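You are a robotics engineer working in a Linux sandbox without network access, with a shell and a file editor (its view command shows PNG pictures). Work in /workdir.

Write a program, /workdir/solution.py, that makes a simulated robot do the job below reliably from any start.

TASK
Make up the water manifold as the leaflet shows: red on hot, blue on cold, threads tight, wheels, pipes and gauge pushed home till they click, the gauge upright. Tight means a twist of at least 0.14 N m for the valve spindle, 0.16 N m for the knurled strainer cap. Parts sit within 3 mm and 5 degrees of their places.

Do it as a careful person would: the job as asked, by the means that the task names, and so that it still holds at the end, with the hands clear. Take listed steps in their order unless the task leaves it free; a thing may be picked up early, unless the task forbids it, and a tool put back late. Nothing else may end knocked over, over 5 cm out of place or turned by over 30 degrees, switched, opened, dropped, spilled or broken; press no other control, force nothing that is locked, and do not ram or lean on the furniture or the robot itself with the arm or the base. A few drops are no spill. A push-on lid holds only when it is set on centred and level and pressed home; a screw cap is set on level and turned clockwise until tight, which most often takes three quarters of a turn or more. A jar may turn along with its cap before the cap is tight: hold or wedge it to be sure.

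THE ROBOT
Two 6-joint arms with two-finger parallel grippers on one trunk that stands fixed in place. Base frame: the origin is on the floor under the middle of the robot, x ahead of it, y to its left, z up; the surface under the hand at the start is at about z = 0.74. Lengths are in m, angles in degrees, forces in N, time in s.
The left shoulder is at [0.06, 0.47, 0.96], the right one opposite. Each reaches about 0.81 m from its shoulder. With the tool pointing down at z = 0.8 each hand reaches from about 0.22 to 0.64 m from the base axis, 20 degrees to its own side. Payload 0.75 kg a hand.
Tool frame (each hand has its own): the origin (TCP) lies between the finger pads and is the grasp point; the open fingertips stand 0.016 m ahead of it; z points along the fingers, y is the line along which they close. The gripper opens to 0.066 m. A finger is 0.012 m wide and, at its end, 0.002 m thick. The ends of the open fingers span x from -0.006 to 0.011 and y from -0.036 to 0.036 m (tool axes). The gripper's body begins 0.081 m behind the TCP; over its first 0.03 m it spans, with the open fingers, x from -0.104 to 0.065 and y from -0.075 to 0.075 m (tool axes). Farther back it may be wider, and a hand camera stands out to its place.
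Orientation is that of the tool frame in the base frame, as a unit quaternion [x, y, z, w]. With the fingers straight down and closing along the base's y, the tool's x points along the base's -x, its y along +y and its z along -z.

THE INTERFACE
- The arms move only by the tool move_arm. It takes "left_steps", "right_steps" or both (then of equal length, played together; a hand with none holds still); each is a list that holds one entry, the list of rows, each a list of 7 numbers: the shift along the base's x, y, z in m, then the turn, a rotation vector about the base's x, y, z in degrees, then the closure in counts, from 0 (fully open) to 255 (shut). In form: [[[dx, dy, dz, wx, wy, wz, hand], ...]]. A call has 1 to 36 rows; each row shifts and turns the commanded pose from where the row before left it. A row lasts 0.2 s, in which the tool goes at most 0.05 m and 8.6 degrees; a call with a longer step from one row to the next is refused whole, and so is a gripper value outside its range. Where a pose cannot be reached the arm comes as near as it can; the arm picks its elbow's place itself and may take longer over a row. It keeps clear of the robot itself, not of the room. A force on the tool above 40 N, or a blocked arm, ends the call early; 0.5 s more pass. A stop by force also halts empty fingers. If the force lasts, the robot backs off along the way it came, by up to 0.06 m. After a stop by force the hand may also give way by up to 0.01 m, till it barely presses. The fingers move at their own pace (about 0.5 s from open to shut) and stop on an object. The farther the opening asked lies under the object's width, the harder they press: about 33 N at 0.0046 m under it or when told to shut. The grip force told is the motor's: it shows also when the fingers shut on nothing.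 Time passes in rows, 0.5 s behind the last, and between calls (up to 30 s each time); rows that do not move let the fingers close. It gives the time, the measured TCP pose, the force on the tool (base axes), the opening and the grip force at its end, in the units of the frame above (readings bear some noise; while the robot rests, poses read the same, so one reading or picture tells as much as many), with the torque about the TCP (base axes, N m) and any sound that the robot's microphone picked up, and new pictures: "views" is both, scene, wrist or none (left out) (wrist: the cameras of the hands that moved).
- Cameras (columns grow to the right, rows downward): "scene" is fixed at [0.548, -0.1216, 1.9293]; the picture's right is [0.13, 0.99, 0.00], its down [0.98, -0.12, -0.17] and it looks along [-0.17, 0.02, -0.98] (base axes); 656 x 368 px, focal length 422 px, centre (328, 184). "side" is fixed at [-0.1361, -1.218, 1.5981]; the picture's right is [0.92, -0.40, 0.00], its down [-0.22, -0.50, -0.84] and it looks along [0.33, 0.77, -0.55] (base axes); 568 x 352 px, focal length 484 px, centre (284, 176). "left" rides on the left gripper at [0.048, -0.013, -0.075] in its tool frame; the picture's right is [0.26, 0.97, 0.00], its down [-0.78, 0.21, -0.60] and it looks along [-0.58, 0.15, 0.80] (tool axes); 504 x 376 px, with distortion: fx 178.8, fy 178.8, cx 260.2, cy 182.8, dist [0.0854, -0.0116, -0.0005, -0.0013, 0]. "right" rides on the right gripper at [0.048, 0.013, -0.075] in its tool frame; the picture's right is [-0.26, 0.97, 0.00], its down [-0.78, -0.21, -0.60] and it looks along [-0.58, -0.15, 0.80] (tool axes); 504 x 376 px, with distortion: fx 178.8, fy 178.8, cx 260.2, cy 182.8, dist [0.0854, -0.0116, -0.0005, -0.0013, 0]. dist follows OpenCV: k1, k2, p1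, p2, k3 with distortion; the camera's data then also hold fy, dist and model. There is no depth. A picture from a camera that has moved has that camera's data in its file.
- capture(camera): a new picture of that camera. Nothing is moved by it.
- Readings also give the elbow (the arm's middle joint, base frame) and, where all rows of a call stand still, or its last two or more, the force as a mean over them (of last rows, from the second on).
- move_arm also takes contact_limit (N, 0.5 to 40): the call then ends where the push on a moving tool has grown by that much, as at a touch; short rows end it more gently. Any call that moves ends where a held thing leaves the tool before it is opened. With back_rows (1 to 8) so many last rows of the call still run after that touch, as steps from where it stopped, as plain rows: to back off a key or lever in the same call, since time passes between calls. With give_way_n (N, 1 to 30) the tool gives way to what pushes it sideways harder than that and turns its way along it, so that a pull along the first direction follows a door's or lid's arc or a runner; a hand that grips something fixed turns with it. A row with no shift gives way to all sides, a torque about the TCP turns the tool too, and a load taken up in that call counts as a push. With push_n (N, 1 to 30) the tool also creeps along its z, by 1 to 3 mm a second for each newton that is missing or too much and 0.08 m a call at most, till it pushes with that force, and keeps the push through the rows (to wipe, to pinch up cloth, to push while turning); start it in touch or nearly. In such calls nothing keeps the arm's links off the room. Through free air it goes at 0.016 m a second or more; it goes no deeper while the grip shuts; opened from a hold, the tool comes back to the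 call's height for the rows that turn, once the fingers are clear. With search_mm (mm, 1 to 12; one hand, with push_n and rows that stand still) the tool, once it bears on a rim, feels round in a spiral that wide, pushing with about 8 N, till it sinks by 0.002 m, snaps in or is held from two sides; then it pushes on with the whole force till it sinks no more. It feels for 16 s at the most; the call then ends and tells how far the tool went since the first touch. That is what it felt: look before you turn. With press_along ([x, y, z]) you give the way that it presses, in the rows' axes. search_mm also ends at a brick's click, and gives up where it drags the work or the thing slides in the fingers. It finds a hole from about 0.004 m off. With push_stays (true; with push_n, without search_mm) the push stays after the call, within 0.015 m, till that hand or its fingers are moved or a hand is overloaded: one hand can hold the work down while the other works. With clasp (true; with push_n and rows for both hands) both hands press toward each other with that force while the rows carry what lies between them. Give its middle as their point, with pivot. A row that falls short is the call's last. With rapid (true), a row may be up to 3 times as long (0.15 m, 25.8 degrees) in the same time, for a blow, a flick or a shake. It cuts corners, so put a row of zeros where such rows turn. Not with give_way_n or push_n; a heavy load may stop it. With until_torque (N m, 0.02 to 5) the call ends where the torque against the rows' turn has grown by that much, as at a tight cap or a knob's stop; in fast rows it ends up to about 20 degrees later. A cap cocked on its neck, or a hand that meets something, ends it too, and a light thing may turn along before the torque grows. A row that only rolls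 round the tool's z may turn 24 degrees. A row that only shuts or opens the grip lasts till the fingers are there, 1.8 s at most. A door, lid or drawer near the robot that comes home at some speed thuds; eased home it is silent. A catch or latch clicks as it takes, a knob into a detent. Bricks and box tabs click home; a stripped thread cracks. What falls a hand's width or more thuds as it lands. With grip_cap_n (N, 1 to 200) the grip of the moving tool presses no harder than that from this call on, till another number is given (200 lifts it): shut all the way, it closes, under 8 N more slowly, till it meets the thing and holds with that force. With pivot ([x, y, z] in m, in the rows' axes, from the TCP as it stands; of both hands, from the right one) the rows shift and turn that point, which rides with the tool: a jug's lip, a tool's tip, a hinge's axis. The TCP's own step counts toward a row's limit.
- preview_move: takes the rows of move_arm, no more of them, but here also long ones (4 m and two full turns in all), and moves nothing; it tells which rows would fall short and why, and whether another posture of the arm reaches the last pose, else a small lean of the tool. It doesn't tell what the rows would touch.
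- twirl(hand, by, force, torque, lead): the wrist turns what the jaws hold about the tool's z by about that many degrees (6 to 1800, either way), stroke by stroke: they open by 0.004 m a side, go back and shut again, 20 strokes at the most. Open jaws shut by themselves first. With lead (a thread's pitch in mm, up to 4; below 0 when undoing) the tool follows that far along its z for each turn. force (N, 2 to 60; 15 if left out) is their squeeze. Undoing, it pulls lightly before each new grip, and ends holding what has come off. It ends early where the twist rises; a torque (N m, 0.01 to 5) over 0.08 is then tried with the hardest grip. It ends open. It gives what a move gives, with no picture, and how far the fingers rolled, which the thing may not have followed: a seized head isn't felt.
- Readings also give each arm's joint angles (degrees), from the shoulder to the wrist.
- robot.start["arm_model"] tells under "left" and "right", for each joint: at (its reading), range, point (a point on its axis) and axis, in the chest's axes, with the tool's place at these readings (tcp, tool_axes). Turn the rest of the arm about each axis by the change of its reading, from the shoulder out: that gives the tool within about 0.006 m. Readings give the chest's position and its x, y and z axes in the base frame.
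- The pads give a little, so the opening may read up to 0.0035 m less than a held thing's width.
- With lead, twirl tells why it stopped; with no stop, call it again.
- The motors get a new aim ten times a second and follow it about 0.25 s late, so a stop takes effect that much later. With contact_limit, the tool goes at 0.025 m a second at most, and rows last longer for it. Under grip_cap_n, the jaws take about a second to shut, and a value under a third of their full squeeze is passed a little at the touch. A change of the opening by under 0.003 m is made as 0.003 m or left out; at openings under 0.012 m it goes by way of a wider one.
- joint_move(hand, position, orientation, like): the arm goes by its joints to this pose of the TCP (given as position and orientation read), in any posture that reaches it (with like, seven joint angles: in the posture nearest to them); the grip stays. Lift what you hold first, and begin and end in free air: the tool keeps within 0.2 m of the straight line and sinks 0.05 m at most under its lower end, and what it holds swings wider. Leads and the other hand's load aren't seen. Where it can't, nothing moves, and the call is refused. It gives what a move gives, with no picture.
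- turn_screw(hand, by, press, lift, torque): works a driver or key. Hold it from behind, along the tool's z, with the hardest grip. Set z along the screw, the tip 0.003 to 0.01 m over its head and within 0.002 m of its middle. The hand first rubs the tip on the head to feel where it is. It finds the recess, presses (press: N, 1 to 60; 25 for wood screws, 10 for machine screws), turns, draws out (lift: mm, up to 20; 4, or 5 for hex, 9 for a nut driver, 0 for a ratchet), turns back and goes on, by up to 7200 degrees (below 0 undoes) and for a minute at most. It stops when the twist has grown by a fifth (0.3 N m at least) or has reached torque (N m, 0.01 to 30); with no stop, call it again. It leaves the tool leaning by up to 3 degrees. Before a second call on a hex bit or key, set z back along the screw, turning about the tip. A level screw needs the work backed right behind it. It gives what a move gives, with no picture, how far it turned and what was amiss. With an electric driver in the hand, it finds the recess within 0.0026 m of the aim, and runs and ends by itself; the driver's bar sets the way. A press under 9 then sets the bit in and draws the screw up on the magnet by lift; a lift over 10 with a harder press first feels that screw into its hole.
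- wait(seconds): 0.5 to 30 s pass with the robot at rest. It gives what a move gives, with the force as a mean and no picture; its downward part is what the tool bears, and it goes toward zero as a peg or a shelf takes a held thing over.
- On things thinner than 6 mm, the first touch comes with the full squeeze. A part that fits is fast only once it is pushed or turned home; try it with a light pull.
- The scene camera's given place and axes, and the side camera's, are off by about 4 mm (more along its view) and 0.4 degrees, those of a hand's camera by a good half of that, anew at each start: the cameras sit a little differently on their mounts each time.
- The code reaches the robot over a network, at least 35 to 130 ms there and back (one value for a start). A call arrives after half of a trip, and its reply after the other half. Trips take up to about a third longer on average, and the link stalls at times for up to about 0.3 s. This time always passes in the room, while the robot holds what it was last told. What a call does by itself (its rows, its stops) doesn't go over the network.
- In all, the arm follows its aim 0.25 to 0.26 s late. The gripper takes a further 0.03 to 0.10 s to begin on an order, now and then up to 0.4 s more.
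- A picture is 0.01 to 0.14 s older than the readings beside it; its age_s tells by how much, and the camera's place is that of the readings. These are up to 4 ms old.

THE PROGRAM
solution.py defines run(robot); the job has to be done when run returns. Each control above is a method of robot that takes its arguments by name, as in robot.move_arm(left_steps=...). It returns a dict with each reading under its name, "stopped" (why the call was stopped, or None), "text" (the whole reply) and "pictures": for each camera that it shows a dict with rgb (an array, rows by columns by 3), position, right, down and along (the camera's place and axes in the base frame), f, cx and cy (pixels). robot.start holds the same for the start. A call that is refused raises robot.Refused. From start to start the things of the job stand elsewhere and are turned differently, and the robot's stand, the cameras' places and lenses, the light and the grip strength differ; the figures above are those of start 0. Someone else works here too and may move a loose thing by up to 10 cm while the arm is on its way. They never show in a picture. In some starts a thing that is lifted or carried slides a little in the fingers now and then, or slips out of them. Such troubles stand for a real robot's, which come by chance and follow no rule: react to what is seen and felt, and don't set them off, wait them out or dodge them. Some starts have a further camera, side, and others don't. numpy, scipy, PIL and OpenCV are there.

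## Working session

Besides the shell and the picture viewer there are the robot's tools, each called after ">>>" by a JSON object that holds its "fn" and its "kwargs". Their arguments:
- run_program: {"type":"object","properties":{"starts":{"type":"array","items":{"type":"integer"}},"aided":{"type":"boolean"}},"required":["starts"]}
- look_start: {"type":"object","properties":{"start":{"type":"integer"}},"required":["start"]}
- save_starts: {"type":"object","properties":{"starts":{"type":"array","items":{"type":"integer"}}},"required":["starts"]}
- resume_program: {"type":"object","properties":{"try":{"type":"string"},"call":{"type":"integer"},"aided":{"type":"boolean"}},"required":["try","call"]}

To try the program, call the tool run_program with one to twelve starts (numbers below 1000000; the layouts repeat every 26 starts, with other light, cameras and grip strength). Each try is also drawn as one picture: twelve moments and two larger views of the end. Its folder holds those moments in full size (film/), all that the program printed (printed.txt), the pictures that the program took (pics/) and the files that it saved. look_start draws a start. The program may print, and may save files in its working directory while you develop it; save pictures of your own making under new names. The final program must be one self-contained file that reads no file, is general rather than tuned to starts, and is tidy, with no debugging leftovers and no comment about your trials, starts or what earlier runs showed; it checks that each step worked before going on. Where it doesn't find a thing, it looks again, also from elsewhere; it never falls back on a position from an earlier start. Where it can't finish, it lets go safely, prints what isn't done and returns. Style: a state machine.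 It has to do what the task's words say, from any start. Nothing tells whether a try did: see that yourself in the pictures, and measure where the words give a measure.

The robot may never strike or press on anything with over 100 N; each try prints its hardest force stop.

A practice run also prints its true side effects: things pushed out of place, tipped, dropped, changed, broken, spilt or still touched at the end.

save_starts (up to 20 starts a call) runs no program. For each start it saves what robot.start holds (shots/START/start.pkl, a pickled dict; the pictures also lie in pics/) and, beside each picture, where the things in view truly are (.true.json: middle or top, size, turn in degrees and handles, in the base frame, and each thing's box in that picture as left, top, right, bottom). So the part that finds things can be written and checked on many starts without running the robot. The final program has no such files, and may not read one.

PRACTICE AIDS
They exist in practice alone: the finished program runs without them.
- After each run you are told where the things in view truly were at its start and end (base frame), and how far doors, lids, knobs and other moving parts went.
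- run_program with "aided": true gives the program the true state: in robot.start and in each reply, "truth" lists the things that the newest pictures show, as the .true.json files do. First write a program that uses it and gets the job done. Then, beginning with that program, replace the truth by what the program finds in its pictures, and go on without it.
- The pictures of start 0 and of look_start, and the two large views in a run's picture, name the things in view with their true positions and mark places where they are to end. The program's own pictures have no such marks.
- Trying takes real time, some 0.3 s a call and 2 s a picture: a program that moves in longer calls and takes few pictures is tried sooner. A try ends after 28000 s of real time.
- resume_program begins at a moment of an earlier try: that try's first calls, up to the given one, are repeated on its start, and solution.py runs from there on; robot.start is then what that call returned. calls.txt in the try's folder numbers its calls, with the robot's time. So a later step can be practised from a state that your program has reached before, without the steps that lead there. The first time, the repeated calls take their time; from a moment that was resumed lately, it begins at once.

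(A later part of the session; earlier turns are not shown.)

```bash
cd /workdir; cat src/m0_head.py src/m1_kin.py src/m2_arm.py
```

```text
"""Makes up the water manifold: spindles, wheels, strainer, cap, gauge and pipes, in the leaflet's order."""

from collections import Counter

import cv2
import numpy as np
from scipy import ndimage
from scipy.optimize import least_squares, minimize
from scipy.spatial import ConvexHull
from scipy.spatial.transform import Rotation
# ---------------------------------------------------------------- geometry and kinematics

MM = 0.001
DEG = np.pi / 180
X, Y, Z = np.eye(3)
SIDES = ('left', 'right')
READING_SIGN = {'left': np.array([-1., 1, 1, -1, 1, -1]), 'right': np.ones(6)}
SHOULDER = {'left': np.array([0.06, 0.47, 0.96]), 'right': np.array([0.06, -0.47, 0.96])}
JOINT_MIN = np.radians([-175, -104, 2, -175, -105, -175])
JOINT_MAX = np.radians([175, 70, 178, 175, 126, 175])
UPPER_ARM = np.array([0.05955, 0, 0.3])
FOREARM = 0.3
HAND = 0.1997
MAX_OPENING = 0.066


def rot(axis, angle):
    """Rotation matrices about a coordinate axis, one for each angle."""
    i, j = (axis + 1) % 3, (axis + 2) % 3
    m = np.zeros(np.shape(angle) + (3, 3))
    m[..., axis, axis] = 1
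    m[..., i, i] = m[..., j, j] = np.cos(angle)
    m[..., j, i] = np.sin(angle)
    m[..., i, j] = -m[..., j, i]
    return m


def rot_x(angle):
    return rot(0, angle)


def rot_y(angle):
    return rot(1, angle)


def rot_z(angle):
    return rot(2, angle)


def to_matrix(vector):
    return cv2.Rodrigues(np.asarray(vector, float))[0]


def to_vector(matrix):
    return Rotation.from_matrix(matrix).as_rotvec()


def norm(v):
    return float(np.linalg.norm(v))


def unit(v):
    return np.asarray(v, float) / np.maximum(np.linalg.norm(v, axis=-1, keepdims=True), 1e-12)


def wrap(a, period=2 * np.pi):
    return (a + period / 2) % period - period / 2


def angle_between(a, b):
    return np.arccos(np.clip((unit(a) * unit(b)).sum(-1), -1, 1))


def heading(v):
    return np.arctan2(v[..., 1], v[..., 0])


def shortest_turn(a, b):
    """The smallest rotation that takes direction a to direction b."""
    axis = np.cross(a, b)
    if norm(axis) < 1e-9:
        axis = np.cross(a, X if abs(unit(a)[0]) < 0.9 else Y)
    return to_matrix(unit(axis) * angle_between(a, b))


def lattice(*ranges):
    return np.stack(np.meshgrid(*ranges, indexing='ij'), -1).reshape(-1, len(ranges))


class Pose:
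    """A rigid transform, or an array of them: place p and axes R."""

    def __init__(self, p=(0., 0., 0.), R=np.eye(3)):
        self.p, self.R = np.asarray(p, float), R
        if self.p.shape != R.shape[:-1]:
            shape = np.broadcast_shapes(self.p.shape, R.shape[:-1])
            self.p, self.R = np.broadcast_to(self.p, shape), np.broadcast_to(R, shape + (3,))

    def __matmul__(self, other):
        return Pose(self.p + (self.R @ other.p[..., None])[..., 0], self.R @ other.R)

    def __getitem__(self, index):
        return Pose(self.p[index], self.R[index])

    def inv(self):
        return Pose(-(self.p[..., None, :] @ self.R)[..., 0, :], self.R.swapaxes(-1, -2))

    def apply(self, points):
        return points @ self.R.swapaxes(-1, -2) + (self.p if self.p.ndim == 1 else self.p[..., None, :])

    def local(self, points):
        return (points - self.p) @ self.R

    def shifted(self, d):
        return Pose(self.p + d, self.R)

    def turned(self, turn, about):
        return Pose(about, turn) @ self.shifted(-about)

    def toward(self, other, t):
        return Pose(self.p + t * (other.p - self.p), to_matrix(t * to_vector(other.R @ self.R.T)) @ self.R)

    @property
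    def axis(self):
        return self.R[..., 2]


def stack(poses, axis=0):
    return Pose(np.stack([pose.p for pose in poses], axis), np.stack([pose.R for pose in poses], axis))


def tool_axes(azimuth, lean, roll=0.0):
    """Fingers down, then leaned so that they point toward azimuth; the camera is on the low side."""
    return rot_z(azimuth) @ rot_y(np.pi - lean) @ rot_z(roll)


def chain(side, q):
    """Tool pose, joint axes and a point on each axis."""
    r1 = rot_z(q[..., 0])
    r2 = r1 @ rot_y(q[..., 1])
    r3 = r2 @ rot_y(q[..., 2])
    r4 = r3 @ rot_z(q[..., 3])
    r5 = r4 @ rot_y(q[..., 4])
    r6 = r5 @ rot_z(q[..., 5])
    elbow = SHOULDER[side] + r2 @ UPPER_ARM
    base, wrist = np.broadcast_to(SHOULDER[side], elbow.shape), elbow + r3[..., 2] * FOREARM
    axes = np.stack([r1[..., 2], r2[..., 1], r3[..., 1], r4[..., 2], r5[..., 1], r6[..., 2]], -2)
    return Pose(wrist + r6[..., 2] * HAND, r6), axes, np.stack([base, base, elbow, wrist, wrist, wrist], -2)


def forward(side, q):
    return chain(side, q)[0]


def jacobian(side, q, point=None):
    tool, axes, points = chain(side, q)
    return np.vstack([np.cross(axes, (tool.p if point is None else point) - points).T, axes.T])


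def postures(side, tool):
    """The joint angles that give each tool pose, with the wrist bent one way and the other; NaN where none do."""
    w = tool.p - tool.axis * HAND - SHOULDER[side]
    upper, bend = norm(UPPER_ARM), np.arctan2(UPPER_ARM[0], UPPER_ARM[2])
    c = ((w * w).sum(-1) - upper ** 2 - FOREARM ** 2) / (2 * upper * FOREARM)
    e = np.arccos(np.clip(c, -1, 1))
    q1, q3 = heading(w), e + bend
    q2 = np.arctan2(np.hypot(w[..., 0], w[..., 1]), w[..., 2]) - bend
    q2 = q2 - np.arctan2(FOREARM * np.sin(e), upper + FOREARM * c)
    m = rot_y(-q2 - q3) @ rot_z(-q1) @ tool.R
    q4, q5, q6 = heading(m[..., 2]), np.arccos(np.clip(m[..., 2, 2], -1, 1)), np.arctan2(m[..., 2, 1], -m[..., 2, 0])
    q = np.stack([np.stack([q1, q2, q3, q4, q5, q6], -1),
                  np.stack([q1, q2, q3, wrap(q4 + np.pi), -q5, wrap(q6 + np.pi)], -1)], -2)
    q[~(((q > JOINT_MIN) & (q < JOINT_MAX)).all(-1) & (np.abs(c) < 1)[..., None])] = np.nan
    return q


def inverse(side, tool, near):
    """The joint angles nearest to `near` that give this tool pose, or None."""
    options = [q for q in postures(side, tool) if not np.isnan(q[0])]
    return min(options, key=lambda q: np.abs(q - near)[3:].sum()) if options else None
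# ---------------------------------------------------------------- arm control

STIFFNESS = np.array([180., 185, 360, 40, 110, 30])
ROW_SHIFT = 0.048
ROW_TURN = 8.4 * DEG
MAX_ROWS = 36


class Trouble(Exception):
    """A step did not go as planned; the state machine decides how to go on."""


class Arm:
    """One arm. Its soft joints sag and stick, so each is aimed past its goal by what it is known to trail."""

    def __init__(self, robot, side):
        self.robot, self.side = robot, side
        self.offset = np.zeros(6)
        self.trail = np.zeros((2, 6))
        self.way = np.zeros(6)
        self.closure = 0
        self.command = None
        self.clicks = 0
        self.read(robot.start)

    def read(self, reply):
        """Blends the coarse joint readings with the finer reading of the tool's pose."""
        side = self.side
        q = np.radians(np.delete(np.array(reply[side + '_joint angles'], float), 2)) * READING_SIGN[side]
        tool = forward(side, q)
        turn = Rotation.from_quat(reply[side + '_orientation']).as_matrix() @ tool.R.T
        weight = np.repeat([1 / (0.05 * MM), 1 / (0.04 * DEG)], 3)
        rows = np.vstack([jacobian(side, q) * weight[:, None], np.eye(6) / (0.03 * DEG)])
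        miss = np.r_[np.r_[reply[side + '_position'] - tool.p, to_vector(turn)] * weight, np.zeros(6)]
        self.q = q + np.linalg.lstsq(rows, miss, rcond=None)[0]
        self.opening = reply[side + '_opening']
        self.torque = np.array(reply[side + '_ft_torque'], float)
        heard = ' '.join(line for line in reply.get('text', '').splitlines() if line.startswith('heard'))
        self.clicks += ('snap' in heard or 'click' in heard) - ('pop' in heard)
        self.reply = reply

    @property
    def tool(self):
        return forward(self.side, self.q + self.offset)

    def solve(self, tool, near=None):
        q = inverse(self.side, tool, self.q if near is None else near)
        return None if q is None else q - self.offset

    def aim(self, q, way):
        """The command that brings the joints to q when each comes from the given side (-1 to 1)."""
        upper, fore = np.sin(q[1] + 0.2), np.sin(q[1] + q[2])
        tool, axes, _ = chain(self.side, q)
        hand = axes @ np.cross(tool.axis, -Z)
        sag = np.array([0, 1.0 * upper + 0.72 * fore + 0.08 * hand[1], 0.33 * fore + 0.19 * hand[2],
                        0.2 * hand[3], 0.25 * hand[4], 0])
        friction = np.array([0.145, 0.58 * upper + 0.83 * fore + 0.15 * hand[1], 0.41, 0.09, 0.17, 0.11])
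        learned = self.trail[0] * (1 - way) / 2 + self.trail[1] * (1 + way) / 2
        return q + (friction * way - sag) * DEG + learned

    def learn(self, goal, gain):
        miss = np.clip(goal - self.q, -0.5 * DEG, 0.5 * DEG) * gain * np.abs(self.way)
        self.trail[0] += miss * np.where(self.way < 0, 1, 0.3)
        self.trail[1] += miss * np.where(self.way > 0, 1, 0.3)
        self.trail = np.clip(self.trail, -0.8 * DEG, 0.8 * DEG)

    def swing(self, q, splits=3):
        """Goes by the joints through free air, in halves if need be; this also makes the command known again."""
        self.way = np.where(np.abs(q - self.q) > 0.5 * DEG, np.sign(q - self.q), 0)
        command = np.clip(self.aim(q, self.way), JOINT_MIN, JOINT_MAX)
        tool = forward(self.side, command)
        like = np.insert(np.degrees(command * READING_SIGN[self.side]), 2, 0)
        try:
            self.read(self.robot.joint_move(hand=self.side, position=tool.p.tolist(), like=like.tolist(),
                                            orientation=Rotation.from_matrix(tool.R).as_quat().tolist()))
        except self.robot.Refused as why:
            if not splits:
                raise Trouble(f'the {self.side} arm cannot swing there ({why})')
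            self.swing((self.q + q) / 2, splits - 1)
            return self.swing(q, splits - 1)
        self.command = command
        self.check_stop()

    def check_stop(self):
        if self.reply['stopped'] or 'out of reach' in self.reply['text']:
            self.command = None
            raise Trouble(f"the {self.side} arm {self.reply['stopped'] or 'fell short'}")

    def play(self, commands, closures=None, **options):
        """Sends joint commands, one a row, as the tool steps that move_arm takes."""
        if self.command is None:
            self.command = self.q.copy()
        closures = closures or [self.closure] * len(commands)
        rows, last = [], forward(self.side, self.command)
        for command, closure in zip(commands, closures):
            tool = forward(self.side, command)
            shift, turn = tool.p - last.p, to_vector(tool.R @ last.R.T)
            n = max(1, int(np.ceil(max(norm(shift) / ROW_SHIFT, norm(turn) / ROW_TURN))))
            rows += [(np.r_[shift, np.degrees(turn)] / n).tolist() + [int(closure)]] * n
            last = tool
        self.closure = closures[-1]
        self.command = commands[-1]
        for i in range(0, len(rows), MAX_ROWS):
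            self.read(self.robot.move_arm(**{self.side + '_steps': [rows[i:i + MAX_ROWS]]}, **options))
            self.check_stop()

    def joints_along(self, path):
        qs = [self.q]
        for tool in path:
            qs.append(self.solve(tool, qs[-1]))
            if qs[-1] is None or np.abs(qs[-1] - qs[-2]).max() > 50 * DEG:
                raise Trouble(f'a pose is out of the reach of the {self.side} arm')
        return qs[1:]

    def commands_along(self, qs):
        commands, turning = [], self.q.copy()
        for q in qs:
            moved = np.abs(q - turning) > 0.04 * DEG
            self.way = np.where(moved, np.sign(q - turning), self.way if commands else 0)
            turning = np.where(moved, q, turning)
            commands.append(self.aim(q, self.way))
        return commands

    def follow(self, path, gain=0.15, **options):
        qs = self.joints_along(path)
        self.play(self.commands_along(qs), **options)
        self.learn(qs[-1], gain)

    def line(self, goal, step=0.02, start=None):
        """Poses on the straight way to the goal; the last steps are shorter, to arrive gently."""
        start = start or self.tool
        size = max(norm(goal.p - start.p) / step, norm(to_vector(goal.R @ start.R.T)) / (7 * DEG))
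        n = max(1, int(np.ceil(size)))
        ts = np.arange(1, n + 1) / n
        if size > 0.5:
            ts = np.r_[ts[:-1], 1 - 0.25 / n, 1]
        return [start.toward(goal, t) for t in ts]

    def go(self, goal, step=0.02, **options):
        self.follow(self.line(goal, step), **options)

    def press(self, path, force, point):
        """Follows the path while the point (in the tool frame) pushes with that force."""
        qs = self.joints_along(path)
        bends = [jacobian(self.side, q + self.offset, tool.apply(point))[:3].T @ force / STIFFNESS
                 for q, tool in zip(qs, path)]
        self.play([command + bend for command, bend in zip(self.commands_along(qs), bends)])

    def arrive(self, goal, way, within=1.5 * MM):
        """Comes to the goal from a little way off in that direction, and again while it ends too far from it."""
        for attempt in range(7):
            self.go(goal.shifted(way * 5 * MM))
            self.go(goal, gain=0.25)
            if norm(goal.p - self.tool.p) < within + attempt * 0.3 * MM:
                return
        raise Trouble(f'the {self.side} hand does not get to its goal')

    def relax(self):
        """Stays where it is and presses on nothing."""
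        self.way = np.zeros(6)
        self.play([self.aim(self.q, self.way)])

    def grip(self, opening, **options):
        closure = int(round(255 * (1 - np.clip(opening / MAX_OPENING, 0, 1))))
        self.play([self.command if self.command is not None else self.q], [closure], **options)
```

```bash
cd /workdir; cat src/m3_shape.py src/m4_vision.py
```

```text
# ---------------------------------------------------------------- shapes (drawn in mm)

def polygon(sides, radius, phase=0.0):
    a = phase * DEG + np.arange(sides) * 2 * np.pi / sides
    return radius * np.c_[np.cos(a), np.sin(a)]


def rectangle(x0, x1, y0, y1):
    return np.array([[x0, y0], [x1, y0], [x1, y1], [x0, y1]], float)


def raised(outline, z):
    return np.c_[outline, np.full(len(outline), z)]


class Solid:
    """An upright cylinder or prism in its own frame. `shows` names the edges that a camera can make out."""

    def __init__(self, z0, z1, section, at=(0, 0, 0), axes=np.eye(3), shows='foot side top', rings=(), tint=None):
        self.frame = Pose(np.array(at) * MM, axes)
        self.z0, self.z1, self.shows, self.tint = z0 * MM, z1 * MM, shows, tint
        self.radius = section * MM if np.isscalar(section) else None
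        self.outline = (polygon(12, section) if self.radius else section) * MM
        self.rings = [(r * MM, z * MM) for r, z in rings]

    def planes(self):
        """Twelve side planes and two end planes, as outward normals and offsets."""
        along = np.roll(self.outline, -1, 0) - self.outline
        normals = np.c_[along[:, 1], -along[:, 0]] / np.linalg.norm(along, axis=1)[:, None]
        sides = np.c_[normals, np.zeros(len(normals)), (normals * self.outline).sum(1)]
        planes = np.vstack([np.resize(sides, (12, 4)), [0, 0, 1, self.z1], [0, 0, -1, -self.z0]])
        normals = planes[:, :3] @ self.frame.R.T
        return np.c_[normals, planes[:, 3] + normals @ self.frame.p]

    def creases(self, step):
        """Points and tangents on the edges that do not depend on where the camera is."""
        found = [np.zeros((0, 6))]
        ends = [z for z, name in ((self.z0, 'foot'), (self.z1, 'top')) if name in self.shows]
        for r, z in self.rings + [(self.radius, z) for z in ends if self.radius]:
            around = polygon(max(12, int(2 * np.pi * r / step)), 1, 3)
            found.append(np.c_[r * around, np.full(len(around), z), -around[:, 1], around[:, 0], 0 * around[:, 0]])
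        if not self.radius:
            for a, b in zip(self.outline, np.roll(self.outline, -1, 0)):
                found += [segment(np.r_[a, z], np.r_[b, z], step) for z in ends]
                if 'side' in self.shows:
                    found.append(segment(np.r_[a, self.z0], np.r_[a, self.z1], step))
        return self.placed(np.vstack(found))

    def silhouette(self, eye, step):
        e = self.frame.local(eye)
        if not self.radius or 'side' not in self.shows or np.hypot(e[0], e[1]) <= self.radius:
            return np.zeros((0, 6))
        spread = np.arccos(self.radius / np.hypot(e[0], e[1]))
        feet = [self.radius * np.array([np.cos(a), np.sin(a)]) for a in (heading(e) - spread, heading(e) + spread)]
        return self.placed(np.vstack([segment(np.r_[f, self.z0], np.r_[f, self.z1], step) for f in feet]))

    def placed(self, samples):
        return np.c_[self.frame.apply(samples[:, :3]), samples[:, 3:] @ self.frame.R.T]

    def core(self):
        ring = np.vstack([0.7 * self.outline[::max(1, len(self.outline) // 6)], [0, 0]])
        return self.frame.apply(np.vstack([raised(ring, z) for z in segment(Z * self.z0, Z * self.z1, 6 * MM)[:, 2]]))

    def corners(self, levels=2):
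        return self.frame.apply(np.vstack([raised(self.outline, z) for z in np.linspace(self.z0, self.z1, levels)]))


def segment(a, b, step):
    n = max(1, int(round(norm(b - a) / step)))
    return np.c_[a + (np.arange(n)[:, None] + 0.5) / n * (b - a), np.tile(unit(b - a), (n, 1))]


def behind(points, eye, planes, margin):
    """Which points lie behind one of the convex bodies, each grown by the margin, as seen from the eye."""
    room = planes[..., 3] + margin - planes[..., :3] @ eye
    rate = ((points - eye) @ planes[..., :3].reshape(-1, 3).T).reshape((len(points),) + room.shape)
    t = room / np.where(np.abs(rate) < 1e-12, 1e-12, rate)
    enter, leave = np.where(rate < 0, t, 0).max(2), np.where(rate >= 0, t, 1).min(2)
    return (np.minimum(leave, 1) > np.maximum(enter, 0)).any(1)


class Shape:
    """A thing made of solids, with the edges that show from a given place."""

    def __init__(self, solids, step=2.0):
        self.solids, self.step = solids, step * MM
        self.planes = np.array([s.planes() for s in solids])
        self.creases = np.vstack([s.creases(self.step) for s in solids])
        self.corners = np.vstack([s.corners() for s in solids])
        self.middle = (self.corners.min(0) + self.corners.max(0)) / 2

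    def edges(self, eye):
        samples = np.vstack([self.creases] + [s.silhouette(eye, self.step) for s in self.solids])
        return samples[~behind(samples[:, :3], eye, self.planes, -0.15 * MM)]


TOWARD_ROBOT = rot_y(-np.pi / 2)
ALONG_BAR = rot_x(-np.pi / 2)
VALVE_Y = (0, -65, -145, -210)
GAUGE_Y, STRAINER_Y = -277, -345
BAR_Z, BOSS_TOP, STRAINER_TOP, OUTLET_X = 45, 78, 89.2, -45.3
PLATE = (-34.6, 44.2, -379.3, 49.5)
PLATE_TOP = 2.8


def manifold_solids():
    solids = [Solid(0, PLATE_TOP, rectangle(*PLATE), shows='top'),
              Solid(BAR_Z, BOSS_TOP - 0.3, 10.9, (0, GAUGE_Y, 0), shows='side', rings=[(10.4, 78), (7.4, 78)]),
              Solid(24, STRAINER_TOP, 19.9, (0, STRAINER_Y, 0), rings=[(12.3, STRAINER_TOP)])]
    for y in VALVE_Y:
        solids += [Solid(BAR_Z, BOSS_TOP - 0.3, 14.9, (0, y, 0), shows='side', rings=[(14.4, 78), (10.55, 78)]),
                   Solid(0, -OUTLET_X, 12.4, (0, y, BAR_Z), TOWARD_ROBOT, 'side top', [(8, -OUTLET_X)]),
                   Solid(39.4, 42, 12.8, (0, y, BAR_Z), TOWARD_ROBOT, 'foot top')]
    for y0, y1 in ((-97, 33), (STRAINER_Y, -115)):
        solids += [Solid(y0, y1, polygon(8, 16), (0, 0, BAR_Z), ALONG_BAR, 'foot side'),
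                   Solid(y1 - 2, y1 + 6, polygon(6, 17.5), (0, 0, BAR_Z), ALONG_BAR)]
    solids += [Solid(PLATE_TOP, 37, rectangle(-18, 18, -7.5, 7.5), (0, y, 0), shows='foot side')
               for y in (-32, -178, -308)]
    solids += [Solid(0, PLATE_TOP + 0.2, rectangle(-33.3, -21.5, -20.5, 20.5), (0, y, 0), shows='top')
               for y in (-35.4, -178.8)]
    return solids


MANIFOLD = Shape(manifold_solids(), 3.5)
BOARD_TOP = 20
BOARD = Shape([Solid(0, BOARD_TOP, rectangle(-100, 100, -90, 90), shows='top')]
              + [Solid(0, BOARD_TOP + 0.2, r, (x, y, 0), shows='top')
                 for x, y, r in ((-66, 0, 9.5), (0, 0, 9.5), (-66, 60, 9.5), (0, 60, 9.5), (70, 50, 6.5))], 5)
CRADLE = Shape([Solid(0, 80, rectangle(-30, 30, -14, 2))], 100)

# A part's origin is the middle of the end that goes in first; its z points back out of the hole.
SPINDLE = Shape([Solid(0.8, 12, 8.9, shows='foot side', tint='brass'),
                 Solid(12, 27, polygon(6, 13.8, 30), tint='steel'),
                 Solid(27, 32, 7.7, shows='side top', tint='steel'),
                 Solid(32, 45.6, 3.4, shows='side top', tint='brass')], 1.5)
WHEEL = Shape([Solid(5, 19.3, polygon(8, 18.85, 22.5), shows='foot top', tint='paint'),
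               Solid(0, 22, 7, shows='', tint='paint')], 1.5)
STRAINER = Shape([Solid(0, 53.5, 11.5, shows='foot side', rings=[(10.45, 55)], tint='steel'),
                  Solid(53, 55, 9, shows='', tint='steel')], 1.5)
CAP = Shape([Solid(0, 24, 19.7, shows='foot side', rings=[(18.1, 26)], tint='brass'),
             Solid(24, 26, 17, shows='', tint='brass')])
GAUGE = Shape([Solid(26.4, 45, 24.85, rings=[(22.35, 45.1)], tint='steel'),
               Solid(0, 26.4, 6.8, shows='')])
PIPE = Shape([Solid(0, 82, 7.5, shows='foot side', tint='paint'), Solid(82, 106, 10.5, tint='steel')], 2.5)

# A finger, slice by slice from its tip: z, from x, to x, inner face, outer face.
FINGER = np.array([[16, -3, 8, 0, 2.5], [8, -5, 10, 0, 5], [0, -7, 12, 0, 7], [-10, -10.5, 15, 0.5, 10],
                   [-20, -14, 18, 1, 13], [-30, -18, 21, 2, 17], [-40, -22, 24.5, 3, 21],
                   [-52, -26, 30, 3.5, 23], [-60, -25, 29, 4, 23], [-81, -19, 22, 4, 23]]) * MM


def finger_points(opening, sign):
    z, x0, x1, y0, y1 = FINGER.T
    return np.vstack([np.c_[x, sign * (y + opening / 2), z] for x in (x0, (x0 + x1) / 2, x1) for y in (y0, y1)])


def finger_planes(opening):
    """Both fingers as convex bodies, for working out what they hide."""
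    hull = ConvexHull(finger_points(opening, 1)).equations * [1, 1, 1, -1]
    return np.array([hull, hull * [1, -1, 1, 1]])


def box_points(x0, x1, y0, y1, z0, z1, step=11):
    points = lattice(*(np.linspace(a, b, int((b - a) / step) + 2) for a, b in ((x0, x1), (y0, y1), (z0, z1))))
    return points[((points == [x0, y0, z0]) | (points == [x1, y1, z1])).any(1)] * MM


def finger_skin():
    rings = []
    for z in np.r_[16, 12, 8, 4, 0, np.arange(-6, -82, -7.5)] * MM:
        x0, x1, y0, y1 = (np.interp(-z, -FINGER[:, 0], column) for column in FINGER.T[1:])
        rings.append(lattice(np.linspace(x0, x1, int((x1 - x0) / (7 * MM)) + 2), [y0, y1], [z]))
        rings.append(lattice([x0, x1], [(y0 + y1) / 2], [z]))
    return np.vstack(rings)


FINGER_SKIN = finger_skin()
HAND_SKIN = np.vstack([box_points(-18, 15, -75, 75, -104, -81), box_points(15, 45, -28, 28, -101, -84),
                       box_points(42, 65, -23, 23, -96, -72), box_points(-115, -20, -23, 23, -140, -100, 15),
                       box_points(-32, 32, -35, 35, -235, -104, 20)])


def hand_points(opening):
    """Points all over the hand, in the tool frame, and the room that each of them needs."""
    finger = FINGER_SKIN + Y * opening / 2
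    need = np.interp(-finger[:, 2], [-4 * MM, 40 * MM], [0.5 * MM, 3.5 * MM])
    return np.vstack([finger, finger * [1, -1, 1], HAND_SKIN]), np.r_[need, need, np.full(len(HAND_SKIN), 5 * MM)]
# ---------------------------------------------------------------- cameras and edge fitting

def given_pose(picture):
    axes = np.array([picture['right'], picture['down'], picture['along']], float).T
    return Pose(picture['position'], to_matrix(to_vector(axes)))


class View:
    """A picture, the camera's pose and, for a hand camera, the hand that shows in it."""

    def __init__(self, picture, pose, tool=None, opening=None):
        self.rgb = np.asarray(picture['rgb'])
        self.image = self.rgb.astype(np.float32)
        self.pose, self.tool, self.opening = pose, tool, opening
        self.focal = np.array([picture['f'], picture.get('fy', picture['f'])], float)
        self.centre = np.array([picture['cx'], picture['cy']]) - 0.5
        self.lens = np.array(picture.get('dist', np.zeros(5)), float)
        self.fingers = finger_planes(opening) if tool else None
        self.carried = []

    def project(self, points):
        c = self.pose.local(points)
        x, y = (c[..., i] / np.maximum(c[..., 2], 1e-3) for i in (0, 1))
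        k1, k2, p1, p2, _ = self.lens
        r2 = np.minimum(x * x + y * y, 4.0)
        g = 1 + k1 * r2 + k2 * r2 * r2
        bent = np.stack([x * g + 2 * p1 * x * y + p2 * (r2 + 2 * x * x),
                         y * g + p1 * (r2 + 2 * y * y) + 2 * p2 * x * y], -1)
        return bent * self.focal + self.centre

    def framed(self, points, border=4):
        pixels, size = self.project(points), np.array(self.rgb.shape[1::-1])
        return (self.pose.local(points)[..., 2] > 0.02) & ((pixels > border) & (pixels < size - 1 - border)).all(-1)

    def shows(self, points, others=()):
        """Which points are in the picture and not behind the fingers or the other (shape, pose) pairs."""
        seen = self.framed(points)
        if self.tool and seen.any():
            seen[seen] = ~behind(self.tool.local(points[seen]), self.tool.local(self.pose.p), self.fingers, 0.8 * MM)
        for shape, pose in others:
            if seen.any():
                seen[seen] = ~behind(pose.local(points[seen]), pose.local(self.pose.p), shape.planes, -0.15 * MM)
        return seen

    def outline(self, shape, pose, others=()):
        """The shape's visible edge points and their tangents, in the shape's frame."""
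        samples = shape.edges(pose.local(self.pose.p))
        samples = samples[self.shows(pose.apply(samples[:, :3]), others)]
        ray = pose.local(self.pose.p) - samples[:, :3]
        end_on = np.abs((ray * samples[:, 3:]).sum(1)) > 0.97 * np.linalg.norm(ray, axis=1)
        return samples[~end_on]

    def normals(self, samples, pose):
        points = pose.apply(samples[:, :3])
        pixels = self.project(points)
        t = self.project(points + samples[:, 3:] @ pose.R.T * 1e-4) - pixels
        return points, pixels, t[:, ::-1] * [-1, 1] / np.maximum(np.linalg.norm(t, axis=1), 1e-9)[:, None]

    def sample(self, pixels, image=None):
        pixels = pixels.astype(np.float32)
        return cv2.remap(self.image if image is None else image, pixels[..., 0], pixels[..., 1], cv2.INTER_CUBIC,
                         borderMode=cv2.BORDER_REPLICATE)

    def lookup(self, image, points):
        """The image's values at the pixels where the points show."""
        pixels = np.clip(np.round(self.project(points)).astype(int), 0, np.array(image.shape[::-1]) - 1)
        return image[pixels[..., 1], pixels[..., 0]]

    def nearest_edges(self, pixels, normals, spread):
        """How far along its normal each pixel has the likeliest edge, and how clear that choice is."""
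        reach = np.ceil(2.5 * spread + 1)
        t = np.arange(-reach - 0.5, reach + 0.6, 0.5)
        across = pixels[:, None] + t[:, None] * normals[:, None]
        along = (normals[:, ::-1] * [-0.8, 0.8])[:, None]
        profile = sum(self.sample(across + k * along) for k in (-1, 0, 1)) / 3
        step = np.linalg.norm(profile[:, 2:] - profile[:, :-2], axis=2) / (0.35 + profile[:, 1:-1].mean(2) / 200)
        before, here, after = step[:, :-2], step[:, 1:-1], step[:, 2:]
        place = t[2:-2] + np.clip(0.25 * (before - after) / np.minimum(before - 2 * here + after, -1e-6), -1, 1)
        vote = ((here >= before) & (here > after)) * np.minimum(here, 40) ** 2 * np.exp(-0.5 * (place / spread) ** 2)
        best = np.arange(len(pixels)), vote.argmax(1)
        return place[best], vote[best] / (vote.sum(1) + 72)


def nudged(pose, x):
    return Pose(pose.p + x[:3], to_matrix(x[3:]) @ pose.R)


def difference(pose, base):
    return np.r_[pose.p - base.p, to_vector(pose.R @ base.R.T)]


class Fit:
    """A fitted pose, the share of its edges that the pictures bear out, and what they tell about it."""

    def __init__(self, pose, score=0.0, count=0, information=np.zeros((6, 6))):
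        self.pose, self.score, self.count, self.information = pose, score, count, information


def fit_edges(views, shape, pose, doubt, spreads=(3, 2, 1.5, 1, 1), others=(), expected=None):
    """Moves the pose till the shape's edges lie on those in the views. doubt: covariance about the expected pose."""
    prior, expected = np.linalg.inv(doubt), expected or pose
    for k, spread in enumerate(spreads):
        if k % 3 == 0:
            outlines = [view.outline(shape, pose, others) for view in views]
            if sum(map(len, outlines)) < 12:
                return Fit(pose)
        slopes, gaps, weights = [], [], []
        for view, samples in zip(views, outlines):
            if len(samples):
                points, pixels, normals = view.normals(samples, pose)
                gap, weight = view.nearest_edges(pixels, normals, spread)
                shift = ((view.project(points + 1e-5 * np.eye(3)[:, None]) - pixels) * normals).sum(2).T / 1e-5
                slopes.append(np.c_[shift, np.cross(points - pose.p, shift)])
                gaps.append(gap)
                weights.append(weight)
        slope, gap, weight = np.vstack(slopes), np.concatenate(gaps), np.concatenate(weights)
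        x = np.zeros(6)
        for _ in range(4):
            trust = 0.5 * weight / (spread ** 2 + 2.25 * (slope @ x - gap) ** 2)
            information = slope.T @ (slope * trust[:, None])
            x = np.linalg.solve(information + prior, slope.T @ (trust * gap) - prior @ difference(pose, expected))
        pose = nudged(pose, x)
    return Fit(pose, float(np.mean(weight * (np.abs(slope @ x - gap) < 0.9))), len(gap), information)


def doubt_of(shift, turn, axes=np.eye(3)):
    """Covariance of a pose from its spread along and about the given axes (mm, degrees)."""
    spread = np.r_[np.broadcast_to(shift, 3) * MM, np.broadcast_to(turn, 3) * DEG]
    frame = np.kron(np.eye(2), axes)
    return frame @ np.diag(spread ** 2) @ frame.T


def edge_maps(view, blur):
    """For eight directions, how much the picture changes along that direction rather than across it."""
    smooth = cv2.GaussianBlur(view.image, (0, 0), 0.8)
    gx, gy = cv2.Sobel(smooth, cv2.CV_32F, 1, 0) / 8, cv2.Sobel(smooth, cv2.CV_32F, 0, 1) / 8
    xx, xy, yy = (gx * gx).sum(2), (gx * gy).sum(2), (gy * gy).sum(2)
    size = [np.sqrt(np.maximum(c * c * xx + 2 * c * s * xy + s * s * yy, 0)) for c, s in polygon(16, 1)[:8]]
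    return np.array([cv2.GaussianBlur(np.clip((size[k] - size[k - 4]) / 15, -1, 1).astype(np.float32), (0, 0), blur)
                     for k in range(8)])


def edge_scores(view, maps, samples, pose, moved):
    """How well the edge samples match the picture in each of the moved copies of their points."""
    normals = view.normals(samples, pose)[2]
    direction = np.round(np.arctan2(normals[:, 1], normals[:, 0]) / np.pi * 8).astype(int) % 8
    pixels = np.clip(np.round(view.project(moved)).astype(int), 0, np.array(maps.shape[:0:-1]) - 1)
    return maps[direction, pixels[..., 1], pixels[..., 0]].mean(-1)


def likeliest(view, maps, shape, poses, shifts, others, bonus, count=2):
    """Of all these poses at all these shifts, the few whose edges match the view best."""
    tried = []
    for pose in poses:
        samples = view.outline(shape, pose, others)
        if len(samples) >= 12:
            moved = pose.shifted(shifts)
            scores = edge_scores(view, maps, samples, pose, moved.apply(samples[:, :3])) + bonus(moved)
            tried.append((scores.max(), moved[scores.argmax()]))
    return [pose for _, pose in sorted(tried, key=lambda t: -t[0])[:count]]


class Plan:
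    """A view redrawn as seen from straight above, true to scale at one height."""

    def __init__(self, view, z, low, high, cell):
        self.view, self.cell = view, cell
        xs, ys = (np.arange(low[i], high[i], cell) for i in (0, 1))
        self.points = lattice(xs, ys, [z]).reshape(len(xs), len(ys), 3)
        self.valid = view.framed(self.points, 1)

    def view_of(self, image):
        return np.maximum(self.view.sample(self.view.project(self.points), image), 0)

    def blobs(self, mask, least):
        """The points of each patch of the mask that covers at least that area, the largest first."""
        count, labels, stats, _ = cv2.connectedComponentsWithStats((mask & self.valid).astype(np.uint8))
        found = [self.points[labels == k] for k in range(1, count) if stats[k, 4] * self.cell ** 2 >= least]
        return sorted(found, key=len, reverse=True)


def main_direction(points):
    return np.linalg.svd(points - points.mean(0), full_matrices=False)[2][0]


def disc(radius):
    return cv2.getStructuringElement(cv2.MORPH_ELLIPSE, (2 * int(radius) + 1,) * 2)


# ---------------------------------------------------------------- calibration

TABLE_Z = 0.74
BENCH_LOW, BENCH_HIGH = (0.25, -0.7), (0.78, 0.62)


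def find_manifold(view):
    """The manifold's pose from the overhead picture: its brass bar first, then its edges."""
    plan = Plan(view, TABLE_Z + 0.055, BENCH_LOW, BENCH_HIGH, 2 * MM)
    red, green, blue = cv2.split(plan.view_of(view.image))
    brassy = (green - blue) / (red + 10)
    mask = (brassy > np.median(brassy) + 0.16) & (green > 0.66 * red)
    mask = cv2.morphologyEx(mask.astype(np.uint8), cv2.MORPH_CLOSE, np.ones((1, 19), np.uint8)) > 0
    maps, best = edge_maps(view, 1.0), Fit(None)
    for bar in plan.blobs(mask, 0.002)[:2]:
        axes = rot_z(wrap(heading(main_direction(bar)) - np.pi / 2, np.pi))
        pose = Pose(bar.mean(0) * [1, 1, 0] + axes @ [0, 0.168, TABLE_Z], axes)
        samples = view.outline(MANIFOLD, pose)[::2]
        shifts = lattice(np.arange(-12, 13, 3), np.arange(-120, 121, 3), [0]) * MM @ axes.T
        scores = edge_scores(view, maps, samples, pose, pose.apply(samples[:, :3]) + shifts[:, None])
        fit = fit_edges([view], MANIFOLD, pose.shifted(shifts[scores.argmax()]),
                        doubt_of([8, 8, 0.5], [0.1, 0.1, 3]), (2, 2, 1.5, 1, 1))
        best = max(best, fit, key=lambda f: f.score)
    return best.pose if best.score > 0.25 else None


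class Calibration:
    """Joint offsets, hand camera mounts and the manifold's pose, from all that the hands have seen of it."""

    ARM_SPREAD = np.r_[np.radians([1, 1, 1, 4, 4, 4]), [3 * MM] * 3, [0.3 * DEG] * 3]
    MANIFOLD_SPREAD = np.r_[8 * MM, 8 * MM, 0.7 * MM, 0.02 * DEG, 0.02 * DEG, 0.3 * DEG]

    def __init__(self, arms, manifold):
        self.arms, self.first, self.manifold = arms, manifold, manifold
        self.x = np.zeros(30)
        self.sightings = []

    def span(self, side):
        return slice(6, 18) if side == 'left' else slice(18, 30)

    def camera(self, side, q, given):
        x = self.x[self.span(side)]
        mount = nudged(forward(side, q).inv() @ given, x[6:])
        return forward(side, q + x[:6]) @ mount

    def view(self, arm, picture):
        view = View(picture, self.camera(arm.side, arm.q, given_pose(picture)), arm.tool, arm.opening)
        view.source = arm.side, arm.q.copy(), given_pose(picture)
        return view

    def seen_count(self, side):
        return sum(source[0] == side for source, _, _ in self.sightings)

    def wobble(self, view, shift, turn):
        """Covariance of the manifold's pose that comes of a camera off by so many mm and degrees."""
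        lever = np.eye(6)
        lever[:3, 3:] = np.cross(np.eye(3), self.manifold.p - view.pose.p).T
        return lever @ doubt_of(shift, turn) @ lever.T

    def locate(self, view, others):
        """The manifold's pose as this view has it, which takes out what is left of the arm's error."""
        fit = fit_edges([view], MANIFOLD, self.manifold, self.wobble(view, 1, 0.4), (4, 3, 2, 1.5, 1, 1), others)
        return fit.pose if fit.score > 0.35 and fit.count > 60 else self.manifold

    def guesses(self, view):
        """Poses of the manifold that match the view if the wrist is read up to 8 degrees wrong."""
        samples = view.outline(MANIFOLD, self.manifold)[::3]
        if len(samples) < 20:
            return []
        maps, points = edge_maps(view, 2.0), self.manifold.apply(samples[:, :3])
        turns = Rotation.from_rotvec(lattice(*[np.radians(np.arange(-8, 8.1, 1))] * 3)).as_matrix()
        found = []
        for pivot in (view.pose.p, view.tool.p - view.tool.axis * HAND):
            moved = pivot + (points - pivot) @ turns.transpose(0, 2, 1)
            order = np.argsort(-edge_scores(view, maps, samples, self.manifold, moved))
            found += [self.manifold.turned(turns[k], pivot) for k in order[[0, 6]]]
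        return found

    def sight(self, view, others=()):
        """Fits the manifold in a hand camera's view and learns from it."""
        known = self.seen_count(view.source[0])
        if known < 2:
            fits = [fit_edges([view], MANIFOLD, guess, self.wobble(view, 8, 4), (4, 3, 3, 2, 2, 1.5, 1, 1), others)
                    for guess in [self.manifold] + self.guesses(view)]
            fit = max(fits, key=lambda f: f.score)
        elif known < 5:
            fit = fit_edges([view], MANIFOLD, self.manifold, self.wobble(view, 4, 2), (5, 4, 3, 2, 1.5, 1, 1), others)
        else:
            fit = fit_edges([view], MANIFOLD, self.manifold, self.wobble(view, 1, 0.4), (2.5, 2, 1.5, 1, 1), others)
        if fit.score < 0.42 or fit.count < 120:
            return None
        doubt = np.linalg.inv(fit.information + np.eye(6)) + self.wobble(view, 0.25, 0.08)
        self.sightings.append((view.source, view.pose.inv() @ fit.pose, np.linalg.inv(doubt)))
        self.solve()
        return fit

    def solve(self):
        prior = np.r_[self.MANIFOLD_SPREAD, self.ARM_SPREAD, self.ARM_SPREAD] ** -2
        for k in range(4):
            normal, pull = np.diag(prior), -prior * self.x
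            for (side, q, given), seen, weight in self.sightings:
                camera, span = self.camera(side, q, given), self.span(side)
                tool, axes, points = chain(side, q + self.x[span][:6])
                where = camera @ seen
                slope = np.zeros((6, 30))
                slope[:, :6] = -np.eye(6)
                slope[:, span] = np.vstack([np.c_[np.cross(axes, where.p - points), axes],
                                            np.c_[tool.R.T, np.zeros((3, 3))],
                                            np.c_[np.cross(tool.R.T, where.p - camera.p), tool.R.T]]).T
                miss = difference(where, self.manifold)
                weight = weight / (1 + (k > 1) * miss @ weight @ miss / 40)
                normal += slope.T @ weight @ slope
                pull -= slope.T @ weight @ miss
            self.x += np.linalg.solve(normal, pull)
            self.manifold = nudged(self.first, self.x[:6])
        for side, arm in self.arms.items():
            arm.offset = self.x[self.span(side)][:6].copy()
```

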